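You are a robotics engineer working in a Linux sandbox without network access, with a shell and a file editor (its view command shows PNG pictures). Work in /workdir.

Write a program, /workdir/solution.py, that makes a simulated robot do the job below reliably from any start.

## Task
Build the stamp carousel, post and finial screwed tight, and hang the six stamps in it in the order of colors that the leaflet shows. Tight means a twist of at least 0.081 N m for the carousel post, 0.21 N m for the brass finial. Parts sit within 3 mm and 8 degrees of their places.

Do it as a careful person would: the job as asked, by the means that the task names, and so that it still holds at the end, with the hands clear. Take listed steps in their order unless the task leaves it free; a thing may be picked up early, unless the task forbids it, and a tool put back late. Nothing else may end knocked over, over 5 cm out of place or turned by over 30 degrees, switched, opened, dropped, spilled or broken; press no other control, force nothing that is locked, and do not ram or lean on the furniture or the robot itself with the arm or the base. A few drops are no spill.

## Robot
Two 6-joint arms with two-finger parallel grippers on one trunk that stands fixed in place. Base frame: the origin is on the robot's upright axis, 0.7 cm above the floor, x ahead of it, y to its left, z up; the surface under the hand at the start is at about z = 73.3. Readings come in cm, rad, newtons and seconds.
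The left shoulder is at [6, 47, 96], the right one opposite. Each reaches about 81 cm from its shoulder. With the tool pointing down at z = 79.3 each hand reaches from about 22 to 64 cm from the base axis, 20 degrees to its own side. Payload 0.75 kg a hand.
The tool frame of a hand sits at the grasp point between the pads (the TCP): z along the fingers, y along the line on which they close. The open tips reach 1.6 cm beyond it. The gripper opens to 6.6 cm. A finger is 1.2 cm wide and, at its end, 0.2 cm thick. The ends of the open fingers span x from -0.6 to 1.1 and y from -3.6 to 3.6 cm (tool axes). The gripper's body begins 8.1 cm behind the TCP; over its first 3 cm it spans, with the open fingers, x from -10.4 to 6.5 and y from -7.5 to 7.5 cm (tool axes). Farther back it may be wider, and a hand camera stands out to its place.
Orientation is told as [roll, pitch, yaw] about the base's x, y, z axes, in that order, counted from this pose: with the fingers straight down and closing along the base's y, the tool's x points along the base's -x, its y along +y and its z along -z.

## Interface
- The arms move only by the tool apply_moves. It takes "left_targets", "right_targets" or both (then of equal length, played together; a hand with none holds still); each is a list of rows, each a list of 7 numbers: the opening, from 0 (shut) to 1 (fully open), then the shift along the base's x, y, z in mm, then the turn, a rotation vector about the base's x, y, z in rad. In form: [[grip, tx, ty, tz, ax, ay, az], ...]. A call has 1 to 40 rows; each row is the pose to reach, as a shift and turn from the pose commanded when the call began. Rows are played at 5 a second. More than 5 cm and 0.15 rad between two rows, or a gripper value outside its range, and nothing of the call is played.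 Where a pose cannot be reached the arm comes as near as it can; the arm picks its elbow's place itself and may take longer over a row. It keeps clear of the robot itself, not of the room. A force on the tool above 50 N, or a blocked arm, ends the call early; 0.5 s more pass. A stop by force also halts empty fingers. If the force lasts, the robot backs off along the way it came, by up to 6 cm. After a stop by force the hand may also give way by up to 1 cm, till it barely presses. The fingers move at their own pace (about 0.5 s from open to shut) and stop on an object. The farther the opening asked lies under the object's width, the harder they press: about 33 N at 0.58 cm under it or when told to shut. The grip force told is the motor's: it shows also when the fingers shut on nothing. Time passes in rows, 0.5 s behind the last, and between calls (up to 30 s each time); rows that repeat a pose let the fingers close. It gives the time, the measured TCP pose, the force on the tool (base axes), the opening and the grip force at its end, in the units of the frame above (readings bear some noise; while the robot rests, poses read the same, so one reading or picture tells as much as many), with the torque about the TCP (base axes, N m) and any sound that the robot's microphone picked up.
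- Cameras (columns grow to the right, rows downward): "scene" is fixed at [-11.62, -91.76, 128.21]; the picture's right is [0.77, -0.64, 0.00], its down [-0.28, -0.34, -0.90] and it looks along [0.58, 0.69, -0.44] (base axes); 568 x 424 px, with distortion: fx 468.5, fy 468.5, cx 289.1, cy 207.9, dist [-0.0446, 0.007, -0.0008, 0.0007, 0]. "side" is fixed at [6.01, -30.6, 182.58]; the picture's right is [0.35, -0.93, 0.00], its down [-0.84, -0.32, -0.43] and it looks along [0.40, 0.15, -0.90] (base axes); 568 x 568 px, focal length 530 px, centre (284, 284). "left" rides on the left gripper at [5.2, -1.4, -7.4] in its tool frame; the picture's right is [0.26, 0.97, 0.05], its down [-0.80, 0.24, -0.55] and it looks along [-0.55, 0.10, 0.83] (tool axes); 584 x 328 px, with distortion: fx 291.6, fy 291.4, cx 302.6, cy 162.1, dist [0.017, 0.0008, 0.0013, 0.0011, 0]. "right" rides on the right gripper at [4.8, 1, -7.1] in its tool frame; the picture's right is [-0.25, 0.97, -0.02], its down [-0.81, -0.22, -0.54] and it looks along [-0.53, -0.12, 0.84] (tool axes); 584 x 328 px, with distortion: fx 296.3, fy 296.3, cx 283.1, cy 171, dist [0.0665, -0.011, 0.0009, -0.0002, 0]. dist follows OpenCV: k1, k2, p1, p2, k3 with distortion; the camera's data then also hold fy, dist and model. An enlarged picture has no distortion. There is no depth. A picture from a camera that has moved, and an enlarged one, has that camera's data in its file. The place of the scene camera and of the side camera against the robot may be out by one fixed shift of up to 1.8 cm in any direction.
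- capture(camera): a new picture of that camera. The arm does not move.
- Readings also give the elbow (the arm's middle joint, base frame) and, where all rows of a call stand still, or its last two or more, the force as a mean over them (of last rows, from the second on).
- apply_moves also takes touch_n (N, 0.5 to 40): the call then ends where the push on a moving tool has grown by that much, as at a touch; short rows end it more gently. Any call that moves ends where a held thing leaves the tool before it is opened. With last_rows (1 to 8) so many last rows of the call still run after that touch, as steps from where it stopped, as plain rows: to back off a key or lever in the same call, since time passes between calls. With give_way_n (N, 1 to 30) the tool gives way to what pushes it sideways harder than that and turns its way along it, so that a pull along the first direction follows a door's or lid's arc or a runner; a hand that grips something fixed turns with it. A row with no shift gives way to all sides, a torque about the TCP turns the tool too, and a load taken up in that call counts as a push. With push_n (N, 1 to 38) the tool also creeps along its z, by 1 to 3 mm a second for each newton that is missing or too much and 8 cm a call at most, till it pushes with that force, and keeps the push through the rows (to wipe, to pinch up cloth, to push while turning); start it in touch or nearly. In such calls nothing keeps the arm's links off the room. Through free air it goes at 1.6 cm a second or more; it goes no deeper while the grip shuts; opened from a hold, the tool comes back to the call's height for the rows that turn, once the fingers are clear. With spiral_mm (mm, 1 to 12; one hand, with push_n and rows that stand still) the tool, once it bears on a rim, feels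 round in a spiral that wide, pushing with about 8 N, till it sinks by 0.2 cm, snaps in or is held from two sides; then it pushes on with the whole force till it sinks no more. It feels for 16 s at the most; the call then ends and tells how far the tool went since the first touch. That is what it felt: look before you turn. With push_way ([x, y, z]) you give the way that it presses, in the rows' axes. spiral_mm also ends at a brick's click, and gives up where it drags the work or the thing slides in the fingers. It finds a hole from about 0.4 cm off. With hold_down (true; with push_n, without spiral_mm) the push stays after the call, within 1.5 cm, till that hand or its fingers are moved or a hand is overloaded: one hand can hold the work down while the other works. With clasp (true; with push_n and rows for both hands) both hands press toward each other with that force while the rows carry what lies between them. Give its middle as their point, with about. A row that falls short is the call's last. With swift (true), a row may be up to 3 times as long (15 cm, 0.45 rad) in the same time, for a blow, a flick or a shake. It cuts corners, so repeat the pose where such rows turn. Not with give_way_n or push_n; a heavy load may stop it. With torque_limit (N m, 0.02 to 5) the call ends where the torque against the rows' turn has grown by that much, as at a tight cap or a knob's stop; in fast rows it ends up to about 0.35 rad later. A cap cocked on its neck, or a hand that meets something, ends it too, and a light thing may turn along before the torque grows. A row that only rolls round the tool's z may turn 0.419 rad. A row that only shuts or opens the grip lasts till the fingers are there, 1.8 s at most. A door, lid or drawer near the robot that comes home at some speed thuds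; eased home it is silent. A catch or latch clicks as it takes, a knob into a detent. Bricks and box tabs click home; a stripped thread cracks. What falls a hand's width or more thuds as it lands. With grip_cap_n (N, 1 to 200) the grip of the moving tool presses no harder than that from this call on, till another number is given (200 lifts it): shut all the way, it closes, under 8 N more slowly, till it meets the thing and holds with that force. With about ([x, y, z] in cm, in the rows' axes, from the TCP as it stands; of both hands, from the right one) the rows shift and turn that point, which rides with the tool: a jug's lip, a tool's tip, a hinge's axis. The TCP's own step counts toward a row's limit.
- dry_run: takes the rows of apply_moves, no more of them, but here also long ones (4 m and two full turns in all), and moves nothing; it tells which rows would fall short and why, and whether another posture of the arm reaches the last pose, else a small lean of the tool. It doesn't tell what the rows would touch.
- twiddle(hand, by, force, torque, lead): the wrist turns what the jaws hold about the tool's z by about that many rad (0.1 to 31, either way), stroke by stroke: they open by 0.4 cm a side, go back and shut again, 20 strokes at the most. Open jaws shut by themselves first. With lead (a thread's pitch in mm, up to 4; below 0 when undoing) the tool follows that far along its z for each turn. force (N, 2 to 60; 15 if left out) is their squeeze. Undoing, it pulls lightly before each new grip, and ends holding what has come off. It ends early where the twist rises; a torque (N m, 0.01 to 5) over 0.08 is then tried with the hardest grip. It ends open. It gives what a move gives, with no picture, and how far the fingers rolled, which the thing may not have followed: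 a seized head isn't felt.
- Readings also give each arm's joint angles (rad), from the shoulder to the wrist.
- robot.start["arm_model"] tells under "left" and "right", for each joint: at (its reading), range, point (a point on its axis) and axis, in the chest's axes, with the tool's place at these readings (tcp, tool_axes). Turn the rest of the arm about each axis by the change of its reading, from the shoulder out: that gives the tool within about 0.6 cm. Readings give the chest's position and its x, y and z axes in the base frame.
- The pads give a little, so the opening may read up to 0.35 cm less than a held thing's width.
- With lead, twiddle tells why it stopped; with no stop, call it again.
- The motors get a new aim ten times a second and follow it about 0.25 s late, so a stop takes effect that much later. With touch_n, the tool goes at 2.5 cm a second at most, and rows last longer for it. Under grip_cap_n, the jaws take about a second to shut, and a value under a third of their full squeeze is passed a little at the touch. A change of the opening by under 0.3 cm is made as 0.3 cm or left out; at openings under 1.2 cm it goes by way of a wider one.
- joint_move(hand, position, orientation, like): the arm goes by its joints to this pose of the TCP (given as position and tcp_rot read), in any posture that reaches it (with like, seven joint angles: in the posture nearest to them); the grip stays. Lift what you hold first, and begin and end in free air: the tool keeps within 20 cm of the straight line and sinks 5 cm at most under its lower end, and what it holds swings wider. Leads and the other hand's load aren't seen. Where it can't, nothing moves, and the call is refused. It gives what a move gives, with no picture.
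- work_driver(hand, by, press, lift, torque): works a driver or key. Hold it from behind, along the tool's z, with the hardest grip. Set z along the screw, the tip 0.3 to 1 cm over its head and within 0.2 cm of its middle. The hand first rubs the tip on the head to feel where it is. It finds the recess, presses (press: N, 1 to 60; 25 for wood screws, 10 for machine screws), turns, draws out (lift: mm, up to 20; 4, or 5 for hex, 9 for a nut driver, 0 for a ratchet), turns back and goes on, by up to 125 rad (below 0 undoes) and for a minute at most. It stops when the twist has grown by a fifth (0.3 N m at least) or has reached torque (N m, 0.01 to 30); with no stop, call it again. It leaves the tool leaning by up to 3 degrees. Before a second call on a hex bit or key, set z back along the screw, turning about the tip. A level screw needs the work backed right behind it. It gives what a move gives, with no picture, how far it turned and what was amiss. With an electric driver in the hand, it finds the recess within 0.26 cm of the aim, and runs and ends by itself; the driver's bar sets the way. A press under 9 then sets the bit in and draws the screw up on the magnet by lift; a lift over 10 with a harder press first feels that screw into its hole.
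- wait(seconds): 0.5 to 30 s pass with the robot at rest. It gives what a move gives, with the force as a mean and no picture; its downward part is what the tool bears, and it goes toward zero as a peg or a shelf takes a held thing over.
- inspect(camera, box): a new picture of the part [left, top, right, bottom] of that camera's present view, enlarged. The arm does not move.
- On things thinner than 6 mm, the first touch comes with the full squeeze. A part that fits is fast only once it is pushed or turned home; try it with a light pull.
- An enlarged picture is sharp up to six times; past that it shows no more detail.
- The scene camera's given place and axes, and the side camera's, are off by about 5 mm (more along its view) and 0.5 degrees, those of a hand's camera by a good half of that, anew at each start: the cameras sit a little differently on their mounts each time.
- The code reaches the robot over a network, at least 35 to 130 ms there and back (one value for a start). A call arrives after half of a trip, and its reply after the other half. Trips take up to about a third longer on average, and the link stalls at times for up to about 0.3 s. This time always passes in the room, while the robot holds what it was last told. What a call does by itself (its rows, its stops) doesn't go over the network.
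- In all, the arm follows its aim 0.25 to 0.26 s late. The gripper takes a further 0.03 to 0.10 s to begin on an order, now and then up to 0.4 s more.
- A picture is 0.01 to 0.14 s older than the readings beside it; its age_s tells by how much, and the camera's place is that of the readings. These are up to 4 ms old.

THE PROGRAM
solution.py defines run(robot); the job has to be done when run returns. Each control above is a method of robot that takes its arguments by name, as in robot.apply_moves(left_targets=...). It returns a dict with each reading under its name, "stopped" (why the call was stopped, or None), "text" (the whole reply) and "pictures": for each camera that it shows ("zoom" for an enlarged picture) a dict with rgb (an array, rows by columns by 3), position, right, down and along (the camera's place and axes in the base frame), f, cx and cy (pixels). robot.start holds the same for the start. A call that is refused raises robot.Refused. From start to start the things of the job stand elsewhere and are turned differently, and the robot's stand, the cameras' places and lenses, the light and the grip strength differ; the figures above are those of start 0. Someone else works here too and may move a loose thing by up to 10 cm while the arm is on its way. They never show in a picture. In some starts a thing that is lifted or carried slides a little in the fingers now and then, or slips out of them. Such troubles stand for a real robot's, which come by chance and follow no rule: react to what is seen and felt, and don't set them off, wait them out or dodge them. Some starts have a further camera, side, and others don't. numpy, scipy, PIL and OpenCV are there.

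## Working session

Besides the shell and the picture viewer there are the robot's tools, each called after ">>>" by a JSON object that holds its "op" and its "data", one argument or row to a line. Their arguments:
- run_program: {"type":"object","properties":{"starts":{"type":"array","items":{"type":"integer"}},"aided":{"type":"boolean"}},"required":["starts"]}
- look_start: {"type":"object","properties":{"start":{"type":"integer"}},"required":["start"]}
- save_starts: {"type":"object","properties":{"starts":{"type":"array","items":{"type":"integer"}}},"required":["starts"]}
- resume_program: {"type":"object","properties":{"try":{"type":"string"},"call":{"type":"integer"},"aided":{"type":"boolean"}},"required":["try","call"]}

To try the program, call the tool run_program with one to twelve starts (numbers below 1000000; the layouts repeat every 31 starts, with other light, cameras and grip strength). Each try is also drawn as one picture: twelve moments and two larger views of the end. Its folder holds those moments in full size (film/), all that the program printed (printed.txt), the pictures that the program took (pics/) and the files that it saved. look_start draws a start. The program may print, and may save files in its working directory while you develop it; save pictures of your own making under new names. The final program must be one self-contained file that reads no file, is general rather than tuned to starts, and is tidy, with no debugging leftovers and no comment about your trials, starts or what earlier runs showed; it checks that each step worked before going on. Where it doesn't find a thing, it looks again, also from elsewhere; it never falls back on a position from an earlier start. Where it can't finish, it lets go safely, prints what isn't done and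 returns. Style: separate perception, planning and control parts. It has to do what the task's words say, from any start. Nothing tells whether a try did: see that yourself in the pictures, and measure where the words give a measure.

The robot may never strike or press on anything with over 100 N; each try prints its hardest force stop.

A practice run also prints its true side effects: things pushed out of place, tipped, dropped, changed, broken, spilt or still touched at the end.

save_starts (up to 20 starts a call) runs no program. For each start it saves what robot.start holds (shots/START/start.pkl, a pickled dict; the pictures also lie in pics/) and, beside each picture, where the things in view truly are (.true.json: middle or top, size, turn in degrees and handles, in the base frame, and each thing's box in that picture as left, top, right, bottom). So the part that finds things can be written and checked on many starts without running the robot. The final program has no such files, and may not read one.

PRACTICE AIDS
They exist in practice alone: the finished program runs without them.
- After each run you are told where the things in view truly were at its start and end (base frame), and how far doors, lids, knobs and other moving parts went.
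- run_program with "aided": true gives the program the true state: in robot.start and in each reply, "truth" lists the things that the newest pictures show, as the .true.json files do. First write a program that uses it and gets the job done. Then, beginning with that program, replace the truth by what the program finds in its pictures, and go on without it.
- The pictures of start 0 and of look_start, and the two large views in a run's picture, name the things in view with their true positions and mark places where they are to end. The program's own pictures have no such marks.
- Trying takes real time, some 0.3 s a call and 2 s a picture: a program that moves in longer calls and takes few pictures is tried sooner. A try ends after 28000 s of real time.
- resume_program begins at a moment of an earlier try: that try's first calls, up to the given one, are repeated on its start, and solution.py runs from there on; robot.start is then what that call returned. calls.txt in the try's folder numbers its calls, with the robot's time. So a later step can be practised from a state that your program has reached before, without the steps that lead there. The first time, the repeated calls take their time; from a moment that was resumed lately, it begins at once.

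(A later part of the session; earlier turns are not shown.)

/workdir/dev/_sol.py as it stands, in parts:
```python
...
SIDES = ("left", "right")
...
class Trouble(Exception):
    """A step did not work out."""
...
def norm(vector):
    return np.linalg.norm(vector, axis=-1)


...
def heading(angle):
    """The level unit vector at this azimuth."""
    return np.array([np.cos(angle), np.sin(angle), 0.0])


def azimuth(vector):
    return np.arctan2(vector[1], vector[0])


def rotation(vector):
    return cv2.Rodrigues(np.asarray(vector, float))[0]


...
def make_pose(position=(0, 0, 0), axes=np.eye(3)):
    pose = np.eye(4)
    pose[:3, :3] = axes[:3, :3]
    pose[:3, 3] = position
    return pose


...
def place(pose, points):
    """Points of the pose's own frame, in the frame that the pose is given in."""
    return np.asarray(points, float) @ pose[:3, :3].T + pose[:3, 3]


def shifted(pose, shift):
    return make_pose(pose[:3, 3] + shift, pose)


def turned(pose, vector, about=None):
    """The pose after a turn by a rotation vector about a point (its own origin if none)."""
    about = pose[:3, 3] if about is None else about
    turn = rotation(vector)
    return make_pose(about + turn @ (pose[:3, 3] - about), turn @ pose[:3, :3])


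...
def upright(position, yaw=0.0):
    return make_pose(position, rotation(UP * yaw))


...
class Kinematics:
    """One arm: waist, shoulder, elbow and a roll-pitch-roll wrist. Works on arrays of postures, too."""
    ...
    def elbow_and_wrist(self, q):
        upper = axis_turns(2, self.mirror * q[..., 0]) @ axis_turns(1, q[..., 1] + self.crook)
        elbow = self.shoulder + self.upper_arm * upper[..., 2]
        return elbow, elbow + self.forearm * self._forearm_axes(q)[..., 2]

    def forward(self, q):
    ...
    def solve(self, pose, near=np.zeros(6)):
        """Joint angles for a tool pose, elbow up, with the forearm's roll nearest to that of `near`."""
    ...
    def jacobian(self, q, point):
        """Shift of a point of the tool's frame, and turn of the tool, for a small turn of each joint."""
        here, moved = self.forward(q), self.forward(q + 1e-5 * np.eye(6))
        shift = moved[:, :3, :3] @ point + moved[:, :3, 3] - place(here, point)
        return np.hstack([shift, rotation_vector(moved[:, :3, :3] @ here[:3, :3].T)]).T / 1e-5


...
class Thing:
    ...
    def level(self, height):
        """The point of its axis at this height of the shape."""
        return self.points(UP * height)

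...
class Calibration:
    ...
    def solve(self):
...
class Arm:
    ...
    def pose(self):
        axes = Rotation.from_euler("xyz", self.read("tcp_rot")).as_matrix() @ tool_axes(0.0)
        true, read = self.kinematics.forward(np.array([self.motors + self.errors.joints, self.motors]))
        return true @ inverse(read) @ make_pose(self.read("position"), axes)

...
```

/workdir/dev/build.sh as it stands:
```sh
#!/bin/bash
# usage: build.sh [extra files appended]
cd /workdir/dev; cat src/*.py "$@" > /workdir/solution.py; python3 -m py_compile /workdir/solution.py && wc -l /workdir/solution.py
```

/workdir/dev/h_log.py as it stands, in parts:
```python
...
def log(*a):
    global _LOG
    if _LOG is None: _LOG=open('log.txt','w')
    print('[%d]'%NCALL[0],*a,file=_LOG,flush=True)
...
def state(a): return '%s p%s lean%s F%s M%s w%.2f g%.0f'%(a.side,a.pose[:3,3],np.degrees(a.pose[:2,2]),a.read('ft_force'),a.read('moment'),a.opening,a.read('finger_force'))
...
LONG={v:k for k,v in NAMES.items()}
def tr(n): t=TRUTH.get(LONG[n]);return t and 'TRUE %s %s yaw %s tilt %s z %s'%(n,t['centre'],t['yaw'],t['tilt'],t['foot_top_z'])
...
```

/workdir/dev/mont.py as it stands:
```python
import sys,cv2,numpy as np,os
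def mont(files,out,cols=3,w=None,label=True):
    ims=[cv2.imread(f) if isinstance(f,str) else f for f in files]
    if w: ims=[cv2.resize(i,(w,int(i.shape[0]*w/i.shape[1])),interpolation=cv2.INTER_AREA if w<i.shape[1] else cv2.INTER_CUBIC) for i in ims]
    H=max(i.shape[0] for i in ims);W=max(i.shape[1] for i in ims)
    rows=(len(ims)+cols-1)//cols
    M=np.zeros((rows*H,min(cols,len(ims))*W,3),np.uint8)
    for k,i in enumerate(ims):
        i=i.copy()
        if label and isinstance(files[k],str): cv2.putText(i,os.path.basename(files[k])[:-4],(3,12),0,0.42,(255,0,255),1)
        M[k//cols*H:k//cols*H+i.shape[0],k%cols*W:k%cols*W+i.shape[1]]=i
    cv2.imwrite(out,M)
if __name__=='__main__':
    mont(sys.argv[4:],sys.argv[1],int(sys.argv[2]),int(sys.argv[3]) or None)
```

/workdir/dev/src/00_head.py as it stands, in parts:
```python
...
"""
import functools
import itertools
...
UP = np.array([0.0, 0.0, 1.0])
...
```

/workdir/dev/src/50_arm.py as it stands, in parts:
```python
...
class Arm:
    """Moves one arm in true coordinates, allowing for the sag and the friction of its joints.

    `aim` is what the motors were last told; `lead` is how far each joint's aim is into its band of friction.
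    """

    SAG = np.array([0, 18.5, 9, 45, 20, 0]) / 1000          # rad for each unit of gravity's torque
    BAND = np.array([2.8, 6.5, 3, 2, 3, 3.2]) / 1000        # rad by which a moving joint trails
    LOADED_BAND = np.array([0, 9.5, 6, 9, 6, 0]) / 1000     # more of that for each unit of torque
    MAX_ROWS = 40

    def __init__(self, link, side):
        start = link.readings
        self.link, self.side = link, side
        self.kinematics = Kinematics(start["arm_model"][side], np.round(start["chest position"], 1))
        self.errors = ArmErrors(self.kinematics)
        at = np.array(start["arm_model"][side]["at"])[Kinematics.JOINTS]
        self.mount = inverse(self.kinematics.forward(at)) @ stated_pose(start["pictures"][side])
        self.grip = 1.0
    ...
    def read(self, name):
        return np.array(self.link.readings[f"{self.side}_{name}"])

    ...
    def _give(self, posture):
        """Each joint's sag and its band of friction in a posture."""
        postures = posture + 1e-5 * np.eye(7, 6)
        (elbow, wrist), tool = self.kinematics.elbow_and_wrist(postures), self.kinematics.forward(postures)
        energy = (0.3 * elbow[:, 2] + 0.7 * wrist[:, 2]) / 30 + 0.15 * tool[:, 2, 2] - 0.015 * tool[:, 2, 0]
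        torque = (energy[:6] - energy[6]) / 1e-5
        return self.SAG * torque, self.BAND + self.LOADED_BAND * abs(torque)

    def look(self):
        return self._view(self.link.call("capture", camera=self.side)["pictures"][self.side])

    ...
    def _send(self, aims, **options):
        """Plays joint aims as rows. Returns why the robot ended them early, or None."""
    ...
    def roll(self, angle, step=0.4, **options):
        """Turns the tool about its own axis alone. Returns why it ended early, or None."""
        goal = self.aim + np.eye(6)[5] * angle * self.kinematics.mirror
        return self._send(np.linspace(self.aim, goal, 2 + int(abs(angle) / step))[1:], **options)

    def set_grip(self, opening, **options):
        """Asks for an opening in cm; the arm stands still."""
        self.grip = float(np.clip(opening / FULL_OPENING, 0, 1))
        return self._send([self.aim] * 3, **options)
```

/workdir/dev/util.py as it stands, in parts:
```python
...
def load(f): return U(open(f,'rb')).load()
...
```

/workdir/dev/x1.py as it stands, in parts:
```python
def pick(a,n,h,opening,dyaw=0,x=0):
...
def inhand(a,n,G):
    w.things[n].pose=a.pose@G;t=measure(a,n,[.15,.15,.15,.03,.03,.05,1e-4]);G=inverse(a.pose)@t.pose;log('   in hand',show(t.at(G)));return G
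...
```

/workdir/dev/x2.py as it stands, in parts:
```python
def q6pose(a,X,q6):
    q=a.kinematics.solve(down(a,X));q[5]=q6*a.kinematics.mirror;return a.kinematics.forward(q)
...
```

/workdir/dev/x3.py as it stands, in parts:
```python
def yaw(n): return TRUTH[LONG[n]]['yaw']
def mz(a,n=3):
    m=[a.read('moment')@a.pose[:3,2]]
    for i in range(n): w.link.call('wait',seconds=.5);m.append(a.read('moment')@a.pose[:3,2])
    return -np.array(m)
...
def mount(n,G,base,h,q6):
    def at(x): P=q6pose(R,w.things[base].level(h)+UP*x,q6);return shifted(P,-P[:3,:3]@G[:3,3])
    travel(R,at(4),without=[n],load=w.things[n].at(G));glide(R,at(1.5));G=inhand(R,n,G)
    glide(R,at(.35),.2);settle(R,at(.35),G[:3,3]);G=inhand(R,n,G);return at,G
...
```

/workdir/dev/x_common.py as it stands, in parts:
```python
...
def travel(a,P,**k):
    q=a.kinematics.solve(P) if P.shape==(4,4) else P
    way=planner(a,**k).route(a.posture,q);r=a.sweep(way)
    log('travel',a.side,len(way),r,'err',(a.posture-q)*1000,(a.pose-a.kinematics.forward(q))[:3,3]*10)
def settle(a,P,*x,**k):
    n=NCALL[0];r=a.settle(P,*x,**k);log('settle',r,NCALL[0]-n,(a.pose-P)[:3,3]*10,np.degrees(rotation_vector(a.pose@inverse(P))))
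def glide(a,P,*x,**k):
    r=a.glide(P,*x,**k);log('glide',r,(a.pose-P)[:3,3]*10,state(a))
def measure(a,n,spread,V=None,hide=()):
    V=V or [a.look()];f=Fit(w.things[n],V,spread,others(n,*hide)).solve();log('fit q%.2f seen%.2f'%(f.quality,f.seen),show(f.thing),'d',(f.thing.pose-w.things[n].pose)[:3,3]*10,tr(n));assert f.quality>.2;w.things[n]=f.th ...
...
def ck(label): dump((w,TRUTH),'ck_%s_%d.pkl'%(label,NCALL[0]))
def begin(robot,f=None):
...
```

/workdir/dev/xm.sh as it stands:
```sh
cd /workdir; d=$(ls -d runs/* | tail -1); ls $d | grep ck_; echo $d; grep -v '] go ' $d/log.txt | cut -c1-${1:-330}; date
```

```bash
cd /workdir/dev; cat > stiff.py <<'E'
from util import *
from scipy.optimize import least_squares
def data(run,side):
    s,C=load(run+'/calls.pkl');kin=Kinematics(s['arm_model'][side],np.round(s['chest position'],1))
    q0=np.array(s[side+'_joint angles'])[Kinematics.JOINTS];P=kin.forward(q0);D=[]
    for n,name,k,r in C:
        if r.get('stopped'): break
        if name=='apply_moves' and side+'_targets' in k:
            row=np.array(k[side+'_targets'][-1]);P=shifted(turned(P,row[4:]),row[1:4]/10)
            q=np.array(r[side+'_joint angles'])[Kinematics.JOINTS]
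            J=kin.jacobian(q,np.zeros(3));J[:3]/=100
            D.append((P,q,J.T@np.r_[r[side+'_ft_force'],r[side+'_moment']]))
    return kin,D
def gt(kin,q):
    Q=q+1e-5*np.eye(7,6);(e,w),t=kin.elbow_and_wrist(Q),kin.forward(Q)
    E=np.column_stack([e[:,2]/30,w[:,2]/30,t[:,2,2],t[:,2,0]]);return (E[:6]-E[6])/1e-5
for run in sorted(glob.glob('../runs/01[0-3]*')):
  for side in SIDES:
    try: kin,D=data(run,side)
    except Exception as e: print(run,e);continue
    if len(D)<14: continue
    P=np.array([d[0] for d in D]);Q=np.array([d[1] for d in D]);T=np.array([d[2] for d in D]);G=np.array([gt(kin,q) for q in Q])
    def res(x):
        A=np.array([kin.solve(make_pose(p[:3,3]+x[:3],p[:3,:3]@rotation(x[3:6]/100)),q) for p,q in zip(P,Q)])
        return (A-Q)*1000-(G@x[12:16]-T)*x[6:12]
    f=least_squares(lambda x:res(x).ravel(),np.r_[np.zeros(6),np.ones(6)*5,1,3,1,0])
    print(run,side,len(D),'init',f.x[:6],'mrad/Nm',f.x[6:12],'grav',f.x[12:16],'rms',res(f.x).std(0),'|tau|',np.median(abs(T),0))
E
python3 stiff.py
```

```text
../runs/010_start16 left 124 init [-0.05  0.1   0.81  1.49 -1.22 -0.03] mrad/Nm [ 0.77  5.21  1.27  2.26  0.3  -2.82] grav [-1.93  3.7   2.    1.13] rms [ 3.41 13.55  4.3   5.47  4.56  6.64] |tau| [0.53 0.87 3.04 0.2  2.   0.04]
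../runs/010_start16 right 136 init [ 0.05  0.05  1.06 -1.95 -1.5   0.12] mrad/Nm [ 1.5   2.3   1.56  1.01 -0.45 25.64] grav [ 5.34  5.25  8.27 -0.1 ] rms [ 3.33 15.47  4.64  3.47  4.23  4.03] |tau| [0.32 0.92 3.18 0.17 2.07 0.03]
../runs/010_start4 left 110 init [-0.05  0.1   0.83  1.47 -1.26 -0.01] mrad/Nm [ 0.52  3.83  1.61  3.57  0.13 45.19] grav [-1.29  4.05  1.42 -0.05] rms [ 3.15 14.12  4.9   4.12  5.11  4.57] |tau| [0.47 1.04 3.14 0.27 1.75 0.04]
../runs/010_start4 right 126 init [ 0.02 -0.02  0.88 -1.73 -1.31 -0.01] mrad/Nm [0.11 2.28 1.33 0.71 0.19 0.16] grav [ 3.34  6.04  8.64 -1.77] rms [ 3.22 15.21  4.89  3.37  4.03  5.11] |tau| [0.37 1.16 3.63 0.16 2.31 0.03]
../runs/010_start7 left 112 init [ 0.06 -0.07  0.97  1.83 -1.38 -0.1 ] mrad/Nm [ 0.81  4.    1.91  1.73 -0.11 -2.26] grav [-3.03  4.18  1.58  1.37] rms [ 2.87 14.63  3.86  4.59  4.88  4.89] |tau| [0.56 0.85 3.22 0.25 2.1  0.03]
../runs/010_start7 right 96 init [ 0.04  0.02  0.83 -1.52 -1.25  0.08] mrad/Nm [ 0.32  2.48  1.3   1.32 -0.09 48.39] grav [ 1.84  5.65  5.23 -0.04] rms [ 2.98 16.68  4.21  2.98  4.92  4.2 ] |tau| [0.35 1.08 3.8  0.18 2.32 0.03]
../runs/012_start16 left 112 init [ 0.03 -0.01  0.73  1.58 -1.3   0.02] mrad/Nm [ 2.75  0.78  1.43 -0.08 -0.85 -1.33] grav [ 4.25  7.94 11.11 -6.83] rms [ 2.31 15.68 15.92  2.46  9.6   4.97] |tau| [0.25 1.28 2.44 0.1  1.5  0.03]
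../runs/012_start16 right 107 init [ 0.19  0.13  0.97 -1.96 -1.49  0.14] mrad/Nm [ 4.    0.    0.01 -0.19  1.76 33.49] grav [48855.2   1129.22    45.09     2.7 ] rms [ 2.28 10.84 18.38  2.9   9.83  4.78] |tau| [0.26 1.39 2.09 0.12 1.25 0.02]
../runs/013_start4 left 14 init [ 0.03  0.01  0.72  1.64 -1.06 -0.07] mrad/Nm [ 2.24  1.67  1.1   5.24 -0.02 54.64] grav [-11.28   7.84   1.86   0.03] rms [ 3.6  10.31  4.18  4.7   6.3   6.41] |tau| [1.04 0.87 3.27 0.26 1.59 0.04]
../runs/013_start4 right 28 init [ 0.09  0.01  0.9  -1.66 -1.44  0.05] mrad/Nm [ 0.06  1.84  1.49  2.23  0.   -3.97] grav [-5.26  5.02  6.69 -0.65] rms [ 2.5  10.32  7.43  3.92  5.75  5.26] |tau| [0.31 2.18 3.67 0.19 2.43 0.03]
```

```bash
cd /workdir/dev; cat > stiff2.py <<'E'
from util import *
from scipy.optimize import least_squares
def data(run,side):
    s,C=load(run+'/calls.pkl');kin=Kinematics(s['arm_model'][side],np.round(s['chest position'],1))
    q0=np.array(s[side+'_joint angles'])[Kinematics.JOINTS];P=kin.forward(q0);D=[]
    for n,name,k,r in C:
        if r.get('stopped'): break
        if name=='apply_moves' and side+'_targets' in k:
            row=np.array(k[side+'_targets'][-1]);P=shifted(turned(P,row[4:]),row[1:4]/10)
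            q=np.array(r[side+'_joint angles'])[Kinematics.JOINTS]
            J=kin.jacobian(q,np.zeros(3));J[:3]/=100
            D.append((P,q,J,np.r_[r[side+'_ft_force'],r[side+'_moment']]))
    return kin,D
for run,side,x in (('../runs/010_start4','right',[0.02,-0.02,0.88,-1.73,-1.31,0]),('../runs/010_start7','left',[0.06,-0.07,0.97,1.83,-1.38,-.1])):
    kin,D=data(run,side);x=np.array(x)
    P,Q,J,W=[np.array([d[i] for d in D]) for i in range(4)]
    E=(np.array([kin.solve(make_pose(p[:3,3]+x[:3],p[:3,:3]@rotation(x[3:6]/100)),q) for p,q in zip(P,Q)])-Q)*1000
    for name,T in (('full',np.einsum('nij,ni->nj',J,W)),('F only',np.einsum('nij,ni->nj',J[:,:3],W[:,:3])),('M only',np.einsum('nij,ni->nj',J[:,3:],W[:,3:]))):
        dE,dT=np.diff(E,axis=0),np.diff(T,axis=0)
        print(name,np.array([np.corrcoef(dE[:,j],dT[:,j])[0,1] for j in range(6)]),'slope',(dE*dT).sum(0)/(dT*dT).sum(0),'|T|',np.median(abs(T),0))
E
python3 stiff2.py
```

```text
full [-0.12 -0.15 -0.74  0.05 -0.16 -0.58] slope [ -0.53  -1.51  -1.3    0.49  -0.28 -71.05] |T| [0.37 1.16 3.63 0.16 2.31 0.03]
F only [-0.15 -0.12 -0.73  0.18 -0.11   nan] slope [-0.64 -1.09 -1.25  1.57 -0.18   nan] |T| [0.38 1.08 3.68 0.19 2.47 0.  ]
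M only [ 0.24 -0.17  0.13 -0.56 -0.47 -0.58] slope [  6.75  -9.83   3.51 -22.17  -7.42 -71.05] |T| [0.04 0.22 0.22 0.08 0.29 0.03]
full [-0.38 -0.31 -0.87 -0.12  0.06 -0.3 ] slope [ -0.9   -2.77  -1.71  -1.11   0.13 -28.97] |T| [0.56 0.85 3.22 0.25 2.1  0.03]
F only [-0.37 -0.27 -0.86 -0.01  0.14   nan] slope [-0.86 -2.24 -1.65 -0.13  0.28   nan] |T| [0.55 0.85 3.25 0.25 2.15 0.  ]
M only [ 0.01 -0.12  0.22 -0.5  -0.64 -0.3 ] slope [  0.26  -5.91   5.75 -23.81  -9.6  -28.97] |T| [0.08 0.24 0.24 0.08 0.31 0.03]
numpy/lib/_function_base_impl.py:3065: RuntimeWarning: invalid value encountered in divide
  c /= stddev[:, None]
numpy/lib/_function_base_impl.py:3066: RuntimeWarning: invalid value encountered in divide
  c /= stddev[None, :]
/workdir/dev/stiff2.py:20: RuntimeWarning: invalid value encountered in divide
  print(name,np.array([np.corrcoef(dE[:,j],dT[:,j])[0,1] for j in range(6)]),'slope',(dE*dT).sum(0)/(dT*dT).sum(0),'|T|',np.median(abs(T),0))
```

```bash
cd /workdir/dev; python3 - <<'E'
s=open('src/50_arm.py').read()
s=s.replace('''    MAX_ROWS = 40
''','''    SOFTNESS = np.array([4, 3.2, 1.7, 23, 9, 70]) / 1000    # rad by which a joint gives way to 1 N m
    MAX_ROWS = 40
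''')
s=s.replace('''    def set_grip(self''','''    @contextlib.contextmanager
    def pressing(self, force):
        """Meanwhile the tool leans straight down on what it holds, with about this many newtons."""
        torque = -force * self.kinematics.jacobian(self.posture, np.zeros(3))[2] / 100
        slack = (self._give(self.posture)[1] - self.lead) * np.eye(6)[1]
        lead, strain = self.lead + slack, self.SOFTNESS * torque
        self._send(np.linspace(self.aim, self.aim + slack + strain, 4)[1:])
        try:
            yield
        finally:
            if self.free_moves:
                self._send(np.linspace(self.aim, self.aim - strain, 4)[1:])
                self.lead[:5] = lead[:5]

    def set_grip(self''')
open('src/50_arm.py','w').write(s)
s=open('src/00_head.py').read()
open('src/00_head.py','w').write(s.replace('import functools','import contextlib\nimport functools'))
E
cat > x4.py <<'E'
def brief(): return ' '.join('%s%s/%d/%d'%(n[:2],TRUTH[LONG[n]]['centre'],yaw(n),TRUTH[LONG[n]]['tilt']) for n in ('foot','post','disc','finial'))
def recentre(n,h):
    t=measure(R,n,[.25,.25,.2,.005,.005,.01,1e-4]);P=q6pose(R,t.level(h)+UP*1.6,-2.4)
    if norm((P-R.pose)[:3,3])>.4: glide(R,P,.3)
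    settle(R,P,UP*1,height=.2)
def strokes(n,h,count,opening,cap,press):
    for i in range(count):
        R.set_grip(0,grip_cap_n=cap);done=False
        with R.pressing(press):
            for k in range(5):
                r=R.roll(.94);m=mz(R,1);log('roll',r,state(R),m,brief())
                if m.mean()>.12: done=True;break
        R.set_grip(opening);log('open',state(R),brief());R.roll(-2.4-R.aim[5]);log('back',state(R));recentre(n,h)
        if done: break
def tighten(n,top,press):
    R.set_grip(0,grip_cap_n=200)
    with R.pressing(press):
        for i in range(14):
            R.roll(.05,.05);m=mz(R,2);log('t',state(R),m,brief())
            if m.mean()>top: break
    R.set_grip(4.5);log('open',state(R),brief());glide(R,shifted(R.pose,UP*9));R.look();log(tr(n),tr('foot'))
def main(robot):
    begin(robot,'/workdir/runs/014_start4/ck_over_83.pkl')
    glide(R,shifted(R.pose,-UP*.6),.1,touching=True)
    strokes('post',6.5,8,3.2,15,4);tighten('post',.24,10)
    measure(R,'foot',[.4,.4,.05,.003,.003,.01,1e-4],hide=['post']);w.things['post'].pose=shifted(w.things['foot'].pose,UP*2.35);measure(R,'post',[.1,.1,.1,.005,.005,.01,1e-4])
    R.set_grip(5);ck('post')
    G=pick(R,'disc',.6,4.5,0,.38);glide(R,shifted(R.pose,UP*4),.3);G=inhand(R,'disc',G)
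    at,G=mount('disc',G,'post',12.8,0)
    R.set_grip(0);ck('discover')
    for x in (-.6,-1.5,-2.6): glide(R,at(x),.1,touching=True);inhand(R,'disc',G)
    R.set_grip(4.5);glide(R,shifted(R.pose,UP*6));measure(R,'disc',[.2,.2,.3,.01,.01,.1,1e-4]);R.set_grip(5);ck('disc')
    G=pick(R,'finial',.25,4.5);glide(R,shifted(R.pose,UP*4),.3);G=inhand(R,'finial',G)
    at,G=mount('finial',G,'disc',2.3,-2.4)
    R.set_grip(0);ck('finover')
    glide(R,at(-.3),.1,touching=True);inhand(R,'finial',G)
    strokes('finial',.3,8,4.2,12,4);R.set_grip(4.2);ck('finrun');tighten('finial',.7,15.)
E
./build.sh h_log.py x_common.py x1.py x2.py x3.py x4.py
```

```text
1180 /workdir/solution.py
```

>>> {"op": "resume_program", "data": {
  "try": "014_start4",
  "call": 83,
  "aided": true
}}

```text
start 4: the program ran to its end; ended at 332 s after 151 calls; force stops 0; side effects: none; picture: runs/016_start4/film.png
truly, at the start (base frame, cm): carousel foot middle [46.1, -9.4, 76.1], turned 108.0 degrees; stamp holder disc middle [46.1, -43.6, 75.9], turned 42.0 degrees; white office stamp middle [49.8, 17.0, 78.5], turned 34.0 degrees; yellow office stamp middle [30.0, 26.6, 78.5], turned -141.0 degrees; green office stamp middle [42.1, 11.6, 78.5], turned -73.0 degrees; blue office stamp middle [48.5, 26.6, 78.5], turned 177.0 degrees; red office stamp middle [42.7, 19.1, 78.5], turned -30.0 degrees; black office stamp middle [27.9, 19.5, 78.5], turned -1.0 degrees; carousel post middle [32.1, -32.2, 81.5], turned 63.0 degrees; brass finial middle [34.9, -39.9, 76.1], turned -29.0 degrees; stamp board middle [39.4, 22.0, 74.8], turned -50.0 degrees; carousel leaflet middle [69.4, -7.9, 87.8], turned -89.0 degrees; carousel board middle [38.9, -42.8, 75.3], turned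 -101.0 degrees
truly, at the end (base frame, cm): carousel foot middle [37.5, -8.7, 76.1], turned 101.0 degrees; stamp holder disc middle [44.2, 0.0, 75.9], turned 62.0 degrees; white office stamp middle [49.8, 17.0, 78.5], turned 34.0 degrees; yellow office stamp middle [30.0, 26.6, 78.5], turned -141.0 degrees; green office stamp middle [42.1, 11.6, 78.5], turned -73.0 degrees; blue office stamp middle [48.5, 26.6, 78.5], turned 177.0 degrees; red office stamp middle [42.7, 19.1, 78.5], turned -30.0 degrees; black office stamp middle [27.9, 19.5, 78.5], turned -1.0 degrees; carousel post middle [37.5, -8.7, 83.3], turned 159.0 degrees; brass finial middle [34.9, -39.9, 76.1], turned -29.0 degrees; carousel leaflet middle [69.4, -7.9, 87.8], turned -89.0 degrees; stamp board middle [39.4, 22.0, 74.8], turned -50.0 degrees; carousel board middle [38.9, -42.7, 75.3], turned -101.0 degrees
ERR
```

```bash
cd /workdir/dev; bash xm.sh 260
```

```text
ck_discover_225.pkl
ck_post_205.pkl
runs/016_start4
[84] glide None [0.79 0.97 0.88] right p[37.63 -8.92 87.39] lean[ 0.05 -0.01] F[1.1 0.4 4.4] M[-0.37  0.24  0.03] w1.68 g33
[88] roll None right p[37.66 -8.91 87.31] lean[ 0.31 -0.04] F[1.8 1.6 5.7] M[ 0.13 -0.23  0.08] w1.71 g18 [0.03 0.08] fo[37.5, -8.7, 76.1]/102/0 po[37.5, -8.7, 83.8]/-175/0 di[46.1, -43.6, 75.9]/42/0 fi[34.9, -39.9, 76.1]/-29/0
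[90] roll None right p[37.62 -8.92 87.28] lean[ 0.21 -0.12] F[ 6.8  7.  12.2] M[-0.27  0.06  0.11] w1.71 g17 [0.07 0.11] fo[37.5, -8.7, 76.1]/102/0 po[37.5, -8.7, 83.8]/132/0 di[46.1, -43.6, 75.9]/42/0 fi[34.9, -39.9, 76.1]/-29/0
[92] roll None right p[37.59 -8.94 87.28] lean[ 0.09 -0.11] F[ 8.4  9.5 11.9] M[-0.23  0.36  0.03] w1.71 g17 [0.   0.03] fo[37.5, -8.7, 76.1]/102/0 po[37.5, -8.7, 83.8]/77/0 di[46.1, -43.6, 75.9]/42/0 fi[34.9, -39.9, 76.1]/-29/0
[94] roll None right p[37.55 -8.91 87.25] lean[ 0.09 -0.01] F[-4.7 -6.2  4. ] M[0.22 0.   0.04] w1.71 g17 [0.02 0.04] fo[37.5, -8.7, 76.1]/102/0 po[37.5, -8.7, 83.8]/23/0 di[46.1, -43.6, 75.9]/42/0 fi[34.9, -39.9, 76.1]/-29/0
[96] roll None right p[37.56 -8.86 87.23] lean[0.19 0.07] F[3.5 3.7 6.1] M[-0.07  0.27  0.  ] w1.71 g18 [ 0.02 -0.  ] fo[37.5, -8.7, 76.1]/102/0 po[37.5, -8.7, 83.8]/-30/0 di[46.1, -43.6, 75.9]/42/0 fi[34.9, -39.9, 76.1]/-29/0
[98] open right p[37.6  -8.79 87.25] lean[0.29 0.13] F[6.5 7.6 2.1] M[-0.26  0.21 -0.01] w3.21 g0 fo[37.5, -8.7, 76.1]/102/0 po[37.5, -8.7, 83.7]/-30/0 di[46.1, -43.6, 75.9]/42/0 fi[34.9, -39.9, 76.1]/-29/0
[99] back right p[37.38 -9.02 87.1 ] lean[-0.26 -0.32] F[0.7 1.1 3.5] M[ 0.03  0.07 -0.04] w3.21 g0
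[100] fit q0.49 seen1.00 post p[37.72 -8.88 77.93] lean[-0.44  0.26] yaw-122 s1.000 d [1.34 0.78 0.96] TRUE post [37.5, -8.7, 83.7] yaw -30.0 tilt 0 z [77.4, 90.1]
[101] glide None [-1.02  0.46  2.49] right p[37.57 -8.81 86.28] lean[0.19 0.05] F[3.5 3.2 5.9] M[-0.27  0.08  0.  ] w3.21 g0
[102] settle True 1 [ 0.25 -0.54 -1.01] [ 0.17 -0.16 -0.01]
[106] roll None right p[37.63 -8.91 85.8 ] lean[0.03 0.42] F[-5.3 -5.8  5.3] M[ 0.16 -0.22  0.07] w1.74 g13 [0.07 0.07] fo[37.5, -8.7, 76.1]/102/0 po[37.5, -8.7, 83.7]/-82/0 di[46.1, -43.6, 75.9]/42/0 fi[34.9, -39.9, 76.1]/-29/0
[108] roll None right p[37.61 -8.91 85.78] lean[0.14 0.39] F[0.  0.1 6.1] M[ 0.23 -0.08  0.03] w1.74 g13 [0.02 0.03] fo[37.5, -8.7, 76.1]/102/0 po[37.5, -8.7, 83.7]/-136/0 di[46.1, -43.6, 75.9]/42/0 fi[34.9, -39.9, 76.1]/-29/0
[110] roll None right p[37.61 -8.92 85.74] lean[0.07 0.28] F[-0.7 -1.5  6.9] M[ 0.    0.12 -0.02] w1.74 g12 [-0.   -0.02] fo[37.5, -8.7, 76.1]/102/0 po[37.5, -8.7, 83.7]/170/0 di[46.1, -43.6, 75.9]/42/0 fi[34.9, -39.9, 76.1]/-29/0
[112] roll None right p[37.6  -8.91 85.71] lean[0.06 0.27] F[-11.  -11.6   3.9] M[ 0.11 -0.17  0.08] w1.74 g13 [-0.02  0.08] fo[37.5, -8.7, 76.1]/102/0 po[37.5, -8.7, 83.7]/116/0 di[46.1, -43.6, 75.9]/42/0 fi[34.9, -39.9, 76.1]/-29/0
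[114] roll None right p[37.61 -8.9  85.7 ] lean[0.01 0.26] F[-7.3 -8.2  4.8] M[-0.24  0.19  0.09] w1.74 g13 [-0.    0.09] fo[37.5, -8.7, 76.1]/102/0 po[37.5, -8.7, 83.7]/62/0 di[46.1, -43.6, 75.9]/42/0 fi[34.9, -39.9, 76.1]/-29/0
[116] open right p[37.64 -8.94 85.7 ] lean[-0.08  0.13] F[-3.8 -3.1  1.6] M[ 0.21 -0.28 -0.01] w3.24 g0 fo[37.5, -8.7, 76.1]/102/0 po[37.5, -8.7, 83.7]/62/0 di[46.1, -43.6, 75.9]/42/0 fi[34.9, -39.9, 76.1]/-29/0
[117] back right p[37.55 -9.09 85.61] lean[-0.4 -0.1] F[ -9.9 -11.3   0.2] M[ 0.2  -0.19 -0.04] w3.24 g0
[118] fit q0.61 seen0.74 post p[37.73 -8.9  77.69] lean[-0.26  0.24] yaw-122 s1.000 d [ 0.06 -0.19 -2.4 ] TRUE post [37.5, -8.7, 83.7] yaw 62.0 tilt 0 z [77.3, 90.0]
[121] settle True 3 [-0.53 -0.44  0.6 ] [-0.01  0.22  0.25]
[125] roll None right p[37.57 -8.86 85.79] lean[-0.28  0.17] F[5.5 8.9 6.5] M[-0.05  0.15  0.04] w1.74 g12 [-0.02  0.04] fo[37.5, -8.7, 76.1]/102/0 po[37.5, -8.7, 83.6]/9/0 di[46.1, -43.6, 75.9]/42/0 fi[34.9, -39.9, 76.1]/-29/0
[127] roll None right p[37.59 -8.87 85.79] lean[-0.25  0.1 ] F[4.7 6.  4.6] M[ 0.04  0.14 -0.01] w1.74 g12 [-0.03 -0.01] fo[37.5, -8.7, 76.1]/102/0 po[37.5, -8.7, 83.6]/-45/0 di[46.1, -43.6, 75.9]/42/0 fi[34.9, -39.9, 76.1]/-29/0
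[129] roll None right p[37.61 -8.93 85.77] lean[-0.12  0.04] F[1.3 1.  4.7] M[0.16 0.06 0.  ] w1.74 g12 [-0.05  0.  ] fo[37.5, -8.7, 76.1]/102/0 po[37.5, -8.7, 83.6]/-99/0 di[46.1, -43.6, 75.9]/42/0 fi[34.9, -39.9, 76.1]/-29/0
[131] roll None right p[37.62 -8.95 85.74] lean[-0.22 -0.04] F[0.8 1.1 4.3] M[0.14 0.03 0.01] w1.74 g12 [-0.01  0.01] fo[37.5, -8.7, 76.1]/102/0 po[37.5, -8.7, 83.6]/-152/0 di[46.1, -43.6, 75.9]/42/0 fi[34.9, -39.9, 76.1]/-29/0
[133] roll None right p[37.6  -8.94 85.71] lean[-0.21 -0.13] F[-1.4 -1.1  4.6] M[ 0.35 -0.13  0.02] w1.74 g12 [-0.04  0.02] fo[37.5, -8.7, 76.1]/102/0 po[37.5, -8.7, 83.6]/154/0 di[46.1, -43.6, 75.9]/42/0 fi[34.9, -39.9, 76.1]/-29/0
[135] open right p[37.49 -9.13 85.52] lean[-0.55 -0.43] F[4.  7.9 3.3] M[-0.29  0.14 -0.01] w3.24 g0 fo[37.5, -8.7, 76.1]/102/0 po[37.5, -8.7, 83.6]/154/0 di[46.1, -43.6, 75.9]/42/0 fi[34.9, -39.9, 76.1]/-29/0
[136] back right p[37.44 -9.24 85.48] lean[-0.63 -0.64] F[-7.7 -8.6  0.6] M[ 0.17 -0.22  0.03] w3.24 g0
[137] fit q0.63 seen0.75 post p[37.67 -8.88 77.45] lean[-0.06  0.2 ] yaw-122 s1.000 d [-0.64  0.28 -2.42] TRUE post [37.5, -8.7, 83.6] yaw 154.0 tilt 0 z [77.2, 89.9]
[138] glide None [-0.63 -1.07 -0.88] right p[37.6  -8.96 85.46] lean[-0.12  0.12] F[-0.5  0.4  4.5] M[-0.26  0.16 -0.02] w3.24 g0
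[142] settle True 4 [-0.41 -0.09  1.62] [-0.36  0.16  0.2 ]
[146] roll None right p[37.71 -8.93 85.73] lean[-0.03 -0.55] F[1.4 0.7 9.5] M[-0.22  0.16  0.11] w1.74 g13 [0.08 0.11] fo[37.5, -8.7, 76.1]/102/0 po[37.5, -8.7, 83.5]/100/0 di[46.1, -43.6, 75.9]/42/0 fi[34.9, -39.9, 76.1]/-29/0
[148] roll None right p[37.66 -8.91 85.73] lean[-0.1 -0.5] F[ 2.   2.4 11.1] M[-0.34  0.18  0.12] w1.74 g13 [0.07 0.12] fo[37.5, -8.7, 76.1]/102/0 po[37.5, -8.6, 83.5]/46/0 di[46.1, -43.6, 75.9]/42/0 fi[34.9, -39.9, 76.1]/-29/0
[150] roll None right p[37.56 -8.83 85.69] lean[-0.08 -0.39] F[ -9.4 -11.7   4.4] M[ 0.33 -0.11  0.03] w1.74 g12 [0.05 0.03] fo[37.5, -8.6, 76.1]/101/0 po[37.5, -8.6, 83.5]/-8/0 di[46.1, -43.6, 75.9]/42/0 fi[34.9, -39.9, 76.1]/-29/0
[152] roll None right p[37.54 -8.79 85.65] lean[-0.24 -0.34] F[-7.1 -6.5  4.3] M[0.16 0.09 0.01] w1.74 g12 [-0.01  0.01] fo[37.5, -8.7, 76.1]/101/0 po[37.5, -8.6, 83.5]/-61/0 di[46.1, -43.6, 75.9]/42/0 fi[34.9, -39.9, 76.1]/-29/0
[154] roll None right p[37.59 -8.76 85.66] lean[-0.16 -0.36] F[ -9.4 -10.8   2.8] M[-0.05  0.25  0.01] w1.74 g12 [0.04 0.01] fo[37.5, -8.7, 76.1]/101/0 po[37.5, -8.7, 83.5]/-115/0 di[46.1, -43.6, 75.9]/42/0 fi[34.9, -39.9, 76.1]/-29/0
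[156] open right p[37.62 -8.74 85.66] lean[-0.05 -0.34] F[2.4 2.9 1.3] M[-0.23  0.2  -0.02] w3.24 g0 fo[37.5, -8.7, 76.1]/101/0 po[37.5, -8.7, 83.5]/-115/0 di[46.1, -43.6, 75.9]/42/0 fi[34.9, -39.9, 76.1]/-29/0
[157] back right p[37.75 -8.66 85.73] lean[ 0.11 -0.09] F[2.7 5.4 3.9] M[-0.26  0.19 -0.01] w3.24 g0
[158] fit q0.69 seen0.80 post p[37.67 -8.89 77.28] lean[-0.11  0.24] yaw-122 s1.000 d [ 0.07 -0.12 -1.71] TRUE post [37.5, -8.7, 83.5] yaw -115.0 tilt 0 z [77.1, 89.8]
[159] glide None [-0.63  0.57 -1.38] right p[37.6  -8.8  85.24] lean[-0.03 -0.04] F[2.5 2.3 4.3] M[-0.12 -0.04  0.  ] w3.24 g0
[159] settle True 0 [-0.63  0.57 -1.38] [-0.04  0.03 -0.02]
[163] roll None right p[37.61 -8.83 85.21] lean[-0.08 -0.11] F[0.  0.  7.3] M[0.04 0.02 0.02] w1.74 g13 [0.02 0.02] fo[37.5, -8.7, 76.1]/101/0 po[37.5, -8.7, 83.4]/-169/0 di[46.1, -43.6, 75.9]/42/0 fi[34.9, -39.9, 76.1]/-29/0
[165] roll None right p[37.61 -8.84 85.19] lean[-0.04 -0.04] F[-0.6 -1.   5.4] M[-0.07  0.08  0.03] w1.74 g13 [0.06 0.03] fo[37.5, -8.7, 76.1]/101/0 po[37.5, -8.7, 83.4]/137/0 di[46.1, -43.6, 75.9]/42/0 fi[34.9, -39.9, 76.1]/-29/0
[167] roll None right p[37.6  -8.85 85.16] lean[-0.07 -0.06] F[-0.1 -1.1  5. ] M[-0.14  0.13  0.07] w1.74 g13 [0.1  0.07] fo[37.5, -8.7, 76.1]/101/0 po[37.5, -8.7, 83.4]/84/0 di[46.1, -43.6, 75.9]/42/0 fi[34.9, -39.9, 76.1]/-29/0
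[169] roll None right p[37.6  -8.86 85.14] lean[-0.11 -0.08] F[-1.7 -2.1  2.4] M[0.01 0.03 0.04] w1.74 g13 [0.   0.04] fo[37.5, -8.7, 76.1]/101/0 po[37.5, -8.7, 83.4]/30/0 di[46.1, -43.6, 75.9]/42/0 fi[34.9, -39.9, 76.1]/-29/0
[171] roll None right p[37.59 -8.86 85.12] lean[-0.16 -0.06] F[3.4 3.2 5.8] M[-0.13  0.32  0.02] w1.74 g12 [-0.01  0.02] fo[37.5, -8.7, 76.1]/101/0 po[37.5, -8.7, 83.4]/-24/0 di[46.1, -43.6, 75.9]/42/0 fi[34.9, -39.9, 76.1]/-29/0
[173] open right p[37.62 -8.82 85.12] lean[-0.07  0.07] F[4.3 4.5 1. ] M[-0.25  0.19 -0.02] w3.24 g0 fo[37.5, -8.7, 76.1]/101/0 po[37.5, -8.7, 83.4]/-24/0 di[46.1, -43.6, 75.9]/42/0 fi[34.9, -39.9, 76.1]/-29/0
[174] back right p[37.52 -8.94 85.11] lean[-0.38 -0.33] F[2.5 1.2 3.1] M[-0.22  0.22 -0.03] w3.24 g0
[175] fit q0.66 seen0.76 post p[37.65 -8.84 77.09] lean[0.13 0.17] yaw-122 s1.000 d [-0.24  0.43 -1.95] TRUE post [37.5, -8.7, 83.4] yaw -24.0 tilt 0 z [77.0, 89.8]
[176] settle True 1 [ 0.34  0.43 -0.84] [ 0.05 -0.18 -0.21]
[180] roll None right p[37.63 -8.86 85.04] lean[ 0.05 -0.15] F[ 8.6 10.6  9.9] M[-0.3   0.28  0.03] w1.74 g13 [-0.01  0.03] fo[37.5, -8.7, 76.1]/101/0 po[37.5, -8.7, 83.4]/-78/0 di[46.1, -43.6, 75.9]/42/0 fi[34.9, -39.9, 76.1]/-29/0
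[182] roll None right p[37.62 -8.87 85.02] lean[-0.04 -0.1 ] F[2.4 3.  7.4] M[-0.15  0.22  0.03] w1.74 g13 [0.03 0.03] fo[37.5, -8.7, 76.1]/101/0 po[37.5, -8.6, 83.3]/-132/0 di[46.1, -43.6, 75.9]/42/0 fi[34.9, -39.9, 76.1]/-29/0
[184] roll None right p[37.58 -8.84 84.98] lean[-0.01 -0.16] F[-3.2 -4.5  5.5] M[-0.28  0.23  0.13] w1.74 g12 [0.07 0.13] fo[37.5, -8.7, 76.1]/101/0 po[37.5, -8.7, 83.3]/175/0 di[46.1, -43.6, 75.9]/42/0 fi[34.9, -39.9, 76.1]/-29/0
[186] roll None right p[37.67 -8.87 85.  ] lean[ 0.25 -0.25] F[5.1 6.1 6.5] M[-0.32  0.11  0.15] w1.71 g13 [0.13 0.15] fo[37.5, -8.7, 76.1]/101/0 po[37.5, -8.7, 83.3]/159/0 di[46.1, -43.6, 75.9]/42/0 fi[34.9, -39.9, 76.1]/-29/0
[188] open right p[37.7  -8.85 84.99] lean[ 0.32 -0.1 ] F[4.2 5.6 2.3] M[-0.26  0.22 -0.03] w3.21 g0 fo[37.5, -8.7, 76.1]/101/0 po[37.5, -8.7, 83.3]/159/0 di[46.1, -43.6, 75.9]/42/0 fi[34.9, -39.9, 76.1]/-29/0
[189] back right p[37.66 -8.85 85.02] lean[ 0.12 -0.15] F[-2.1 -1.1  4. ] M[-0.26  0.12  0.01] w3.21 g0
[190] fit q0.69 seen0.72 post p[37.6  -8.85 76.76] lean[0.31 0.18] yaw-122 s1.000 d [-0.51 -0.01 -3.24] TRUE post [37.5, -8.7, 83.3] yaw 159.0 tilt 0 z [76.9, 89.7]
[193] settle True 3 [-0.09 -0.68  1.62] [-0.27 -0.   -0.07]
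[198] t right p[37.6  -8.83 85.  ] lean[ 0.11 -0.15] F[ 2.   1.5 11.3] M[-0.21  0.24  0.29] w1.68 g33 [0.31 0.3  0.29] fo[37.5, -8.7, 76.1]/101/0 po[37.5, -8.7, 83.3]/159/0 di[46.1, -43.6, 75.9]/42/0 fi[34.9, -39.9, 76.1]/-29/0
[200] open right p[37.64 -8.81 85.  ] lean[ 0.09 -0.03] F[4.7 4.6 1.4] M[-0.22  0.22  0.01] w4.47 g0 fo[37.5, -8.7, 76.1]/101/0 po[37.5, -8.7, 83.3]/159/0 di[46.1, -43.6, 75.9]/42/0 fi[34.9, -39.9, 76.1]/-29/0
[201] glide None [-1.25  0.93 -0.74] right p[37.51 -8.72 93.93] lean[-0.1  -0.24] F[-1.2 -0.9 -9.2] M[ 0.23 -0.17 -0.06] w4.47 g0
[202] TRUE post [37.5, -8.7, 83.3] yaw 159.0 tilt 0 z [76.9, 89.7] TRUE foot [37.5, -8.7, 76.1] yaw 101.0 tilt 0 z [74.5, 77.6]
[203] fit q0.60 seen0.71 foot p[37.63 -8.87 74.52] lean[ 0.39 -0.11] yaw109 s1.000 d [0.32 0.12 0.25] TRUE foot [37.5, -8.7, 76.1] yaw 101.0 tilt 0 z [74.5, 77.6]
[204] fit q0.69 seen0.89 post p[37.59 -8.84 76.78] lean[0.45 0.06] yaw109 s1.000 d [-0.4   0.3  -0.91] TRUE post [37.5, -8.7, 83.3] yaw 159.0 tilt 0 z [76.9, 89.7]
[207] travel right 40 None err [ 0.22  3.78 -5.15 -2.28  0.06  4.93] [ 1.5  -0.14 -0.32]
[207] settle True 0 [ 1.5  -0.14 -0.32] [-0.1  -0.08 -0.19]
[208] fit q0.92 seen0.62 disc p[ 45.86 -43.93  74.99] lean[0.19 0.02] yaw42 s1.000 d [-2.37 -3.26 -1.07] TRUE disc [46.1, -43.6, 75.9] yaw 42.0 tilt 0 z [75.1, 76.7]
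[209] glide None [ 1.29 -1.69  0.07] right p[ 46.37 -44.07  77.25] lean[ 0.02 -0.08] F[4.2 0.2 5.2] M[-0.01  0.35 -0.03] w4.47 g0
[214] settle True 5 [ 0.34  0.79 -0.23] [-0.17  0.31 -0.13]
[215] fit q0.80 seen0.54 disc p[ 45.87 -43.92  74.98] lean[0.29 0.01] yaw42 s1.000 d [ 0.11  0.08 -0.15] TRUE disc [46.1, -43.6, 75.9] yaw 42.0 tilt 0 z [75.1, 76.7]
[215] settle True 0 [ 0.21  0.71 -0.08] [-0.17  0.31 -0.14]
[216] shut right p[ 46.28 -43.82  77.17] lean[-0.31 -0.17] F[-6.2 -0.4  2. ] M[0.05 0.07 0.03] w2.49 g32
[217] fit q0.87 seen0.45 disc p[ 45.87 -43.88  74.98] lean[0.34 0.06] yaw42 s1.000 d [-0.02  0.34 -0.01] TRUE disc [46.1, -43.6, 75.9] yaw 42.0 tilt 0 z [75.1, 76.7]
[218] glide None [-1.99  0.68 -1.32] right p[ 46.08 -43.75  81.04] lean[-0.57 -0.45] F[ -2.8  -0.6 -10.6] M[ 0.08 -0.3  -0.03] w2.49 g33
[219] fit q0.84 seen0.45 disc p[ 45.68 -43.81  78.85] lean[0.7  0.27] yaw42 s1.000 d [ 0.12  0.18 -0.02] TRUE disc [45.9, -43.5, 79.8] yaw 42.0 tilt 0 z [78.9, 80.6]
[219]    in hand disc p[ 0.38 -0.01  2.2 ] lean[-0.11 -0.19] yaw142 s1.000
[220] travel right 39 None err [-1.3   2.12 -4.3   3.6   1.05 -3.96] [0.45 0.64 0.22]
[221] glide None [-0.34  0.76  1.32] right p[37.89 -8.44 93.4 ] lean[-0.12  0.18] F[1.9 3.3 5.3] M[-0.22  0.18 -0.01] w2.49 g32
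[222] fit q0.77 seen0.45 disc p[37.64 -8.75 91.18] lean[ 0.25 -0.15] yaw92 s1.000 d [-0.12 -0.1  -0.27] TRUE disc [37.5, -8.5, 92.1] yaw 92.0 tilt 0 z [91.3, 92.9]
[222]    in hand disc p[ 0.4  -0.01  2.22] lean[-0.11 -0.08] yaw139 s1.000
[223] glide None [-0.69  0.72  0.05] right p[37.87 -8.44 92.15] lean[-0.12  0.18] F[3.2 2.9 5.6] M[-0.21  0.18 -0.01] w2.46 g33
[223] settle True 0 [-0.69  0.72  0.05] [0.18 0.12 0.27]
[224] fit q0.75 seen0.45 disc p[37.63 -8.76 89.92] lean[ 0.26 -0.24] yaw92 s1.000 d [ 0.15 -0.15 -0.08] TRUE disc [37.5, -8.5, 90.8] yaw 92.0 tilt 0 z [90.0, 91.7]
[224]    in hand disc p[ 0.4  -0.03  2.23] lean[-0.05 -0.14] yaw139 s1.000
[226] glide None [0.74 0.83 6.17] right p[37.99 -8.41 91.82] lean[0.33 0.28] F[-4.1 -5.1  8.2] M[-0.24  0.23  0.05] w2.46 g33
[227] fit q0.75 seen0.45 disc p[37.74 -8.75 89.6 ] lean[-0.08 -0.21] yaw91 s1.000 d [-0.38 -0.17  0.15] TRUE disc [37.6, -8.5, 90.5] yaw 92.0 tilt 1 z [89.6, 91.4]
[227]    in hand disc p[ 0.44 -0.01  2.22] lean[-0.21 -0.15] yaw139 s1.000
[228] glide None [ 2.63  3.23 14.63] right p[38.18 -8.17 91.77] lean[0.99 1.14] F[ 6.4  6.9 22.2] M[-0.44  0.36  0.04] w2.46 g33
[229] fit q0.78 seen0.48 disc p[37.98 -8.48 89.57] lean[0.52 0.67] yaw92 s1.000 d [-0.14 -0.26  0.46] TRUE disc [37.8, -8.2, 90.5] yaw 92.0 tilt 1 z [89.6, 91.4]
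[229]    in hand disc p[ 0.43 -0.04  2.18] lean[-2.36 -0.01] yaw138 s1.000
[230] glide None [ 4.75  5.92 23.89] right p[38.39 -7.9  91.6 ] lean[1.92 2.15] F[ 9.5 11.7 28.8] M[-0.52  0.35  0.  ] w2.49 g33
[231] fit q0.21 seen0.44 disc p[38.25 -8.15 89.42] lean[-2.14 -1.5 ] yaw92 s1.000 d [ 0.1  -0.06  0.7 ] TRUE disc [38.0, -7.9, 90.4] yaw 94.0 tilt 8 z [88.3, 92.6]
[231]    in hand disc p[ 0.4  -0.04  2.16] lean[-0.36  0.59] yaw139 s1.000
[233] glide None [-0.61 -0.6  -1.16] right p[38.1  -8.31 95.48] lean[0.86 0.22] F[ 0.3 -1.4 -9.2] M[ 0.29 -0.13  0.06] w4.47 g0
[234] fit q0.03 seen0.59 disc p[38.18 -8.17 89.58] lean[-2.22 -1.55] yaw92 s1.000 d [-0.64 -0.13  1.61] TRUE disc [44.2, 0.0, 75.9] yaw 62.0 tilt 5 z [74.4, 77.4]
[234] Traceback (most recent call last):
  File "solution.py", line 1083, in run
    try: main(robot)
         ~~~~^^^^^^^
  File "solution.py", line 1175, in main
    R.set_grip(4.5);glide(R,shifted(R.pose,UP*6));measure(R,'disc',[.2,.2,.3,.01,.01,.1,1e-4]);R.set_grip(5);ck('disc')
                                                  ~~~~~~~^^^^^^^^^^^^^^^^^^^^^^^^^^^^^^^^^^^^^
  File "solution.py", line 1042, in measure
    V=V or [a.look()];f=Fit(w.things[n],V,spread,others(n,*hide)).solve();log('fit q%.2f seen%.2f'%(f.quality,f.seen),show(f.thing),'d',(f.thing.pose-w.things[n].pose)[:3,3]*10,tr(n));assert f.quality>.2;w.things[n]=f.thing;return f.thing
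                                                                                                                                                                                               ^^^^^^^^^^^^
AssertionError

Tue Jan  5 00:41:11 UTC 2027
```

```bash
cd /workdir/dev; cat > x5.py <<'E'
def peck(n,G,top,q6,depth):
    def at(X): P=q6pose(R,X,q6);return shifted(P,-P[:3,:3]@G[:3,3])
    travel(R,at(top+UP*4),without=[n],load=w.things[n].at(G));glide(R,at(top+UP*1.5));G=inhand(R,n,G)
    for off in [np.zeros(3)]+[.17*heading(a) for a in np.arange(6)*np.pi/3]:
        P=at(top+off+UP*.3);glide(R,P,.2);settle(R,P,G[:3,3],level=.06,height=.2)
        with R.pressing(8):
            log('press',place(R.pose,G[:3,3])-top,state(R),brief())
            ok=(place(R.pose,G[:3,3])-top)[2]<-depth
        if ok: return at,G
        glide(R,at(top+UP*.9),.2)
    raise Trouble('no')
def main(robot):
    begin(robot,'/workdir/runs/016_start4/ck_post_205.pkl')
    p=w.things['post'];p.pose=upright(p.pose[:3,3]);V=[]
    for q6 in (-1.2,1.2,0):
        glide(R,q6pose(R,p.level(12.8)+UP*2.7,q6));V.append(R.look())
        measure(R,'post',[.1,.1,.05,1e-4,1e-4,1e-4,1e-4],V[-1:])
    p=measure(R,'post',[.1,.1,.1,1e-4,1e-4,1e-4,1e-4],V);glide(R,shifted(R.pose,UP*3))
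    G=pick(R,'disc',.6,4.5,0,.38);glide(R,shifted(R.pose,UP*4),.3);G=inhand(R,'disc',G)
    at,G=peck('disc',G,p.level(12.8),0,.25)
    for x in (-1.5,-2.5): glide(R,at(p.level(12.8+x)),.1,touching=True);inhand(R,'disc',G)
    R.set_grip(4.5);glide(R,shifted(R.pose,UP*4));d=w.things['disc'];d.pose=upright(d.pose[:3,3],azimuth(d.pose[:3,0]));d=measure(R,'disc',[.2,.2,.3,1e-4,1e-4,.1,1e-4]);R.set_grip(5);ck('disc')
    G=pick(R,'finial',.25,4.5,0,.15);glide(R,shifted(R.pose,UP*4),.3);G=inhand(R,'finial',G)
    at,G=peck('finial',G,d.level(2.3),-2.4,.05);inhand(R,'finial',G)
    R.set_grip(0);ck('finover')
    strokes('finial',.3,8,4.2,12,4);R.set_grip(4.2);ck('finrun');tighten('finial',.7,12.)
E
./build.sh h_log.py x_common.py x1.py x2.py x3.py x4.py x5.py
```

```text
1206 /workdir/solution.py
```

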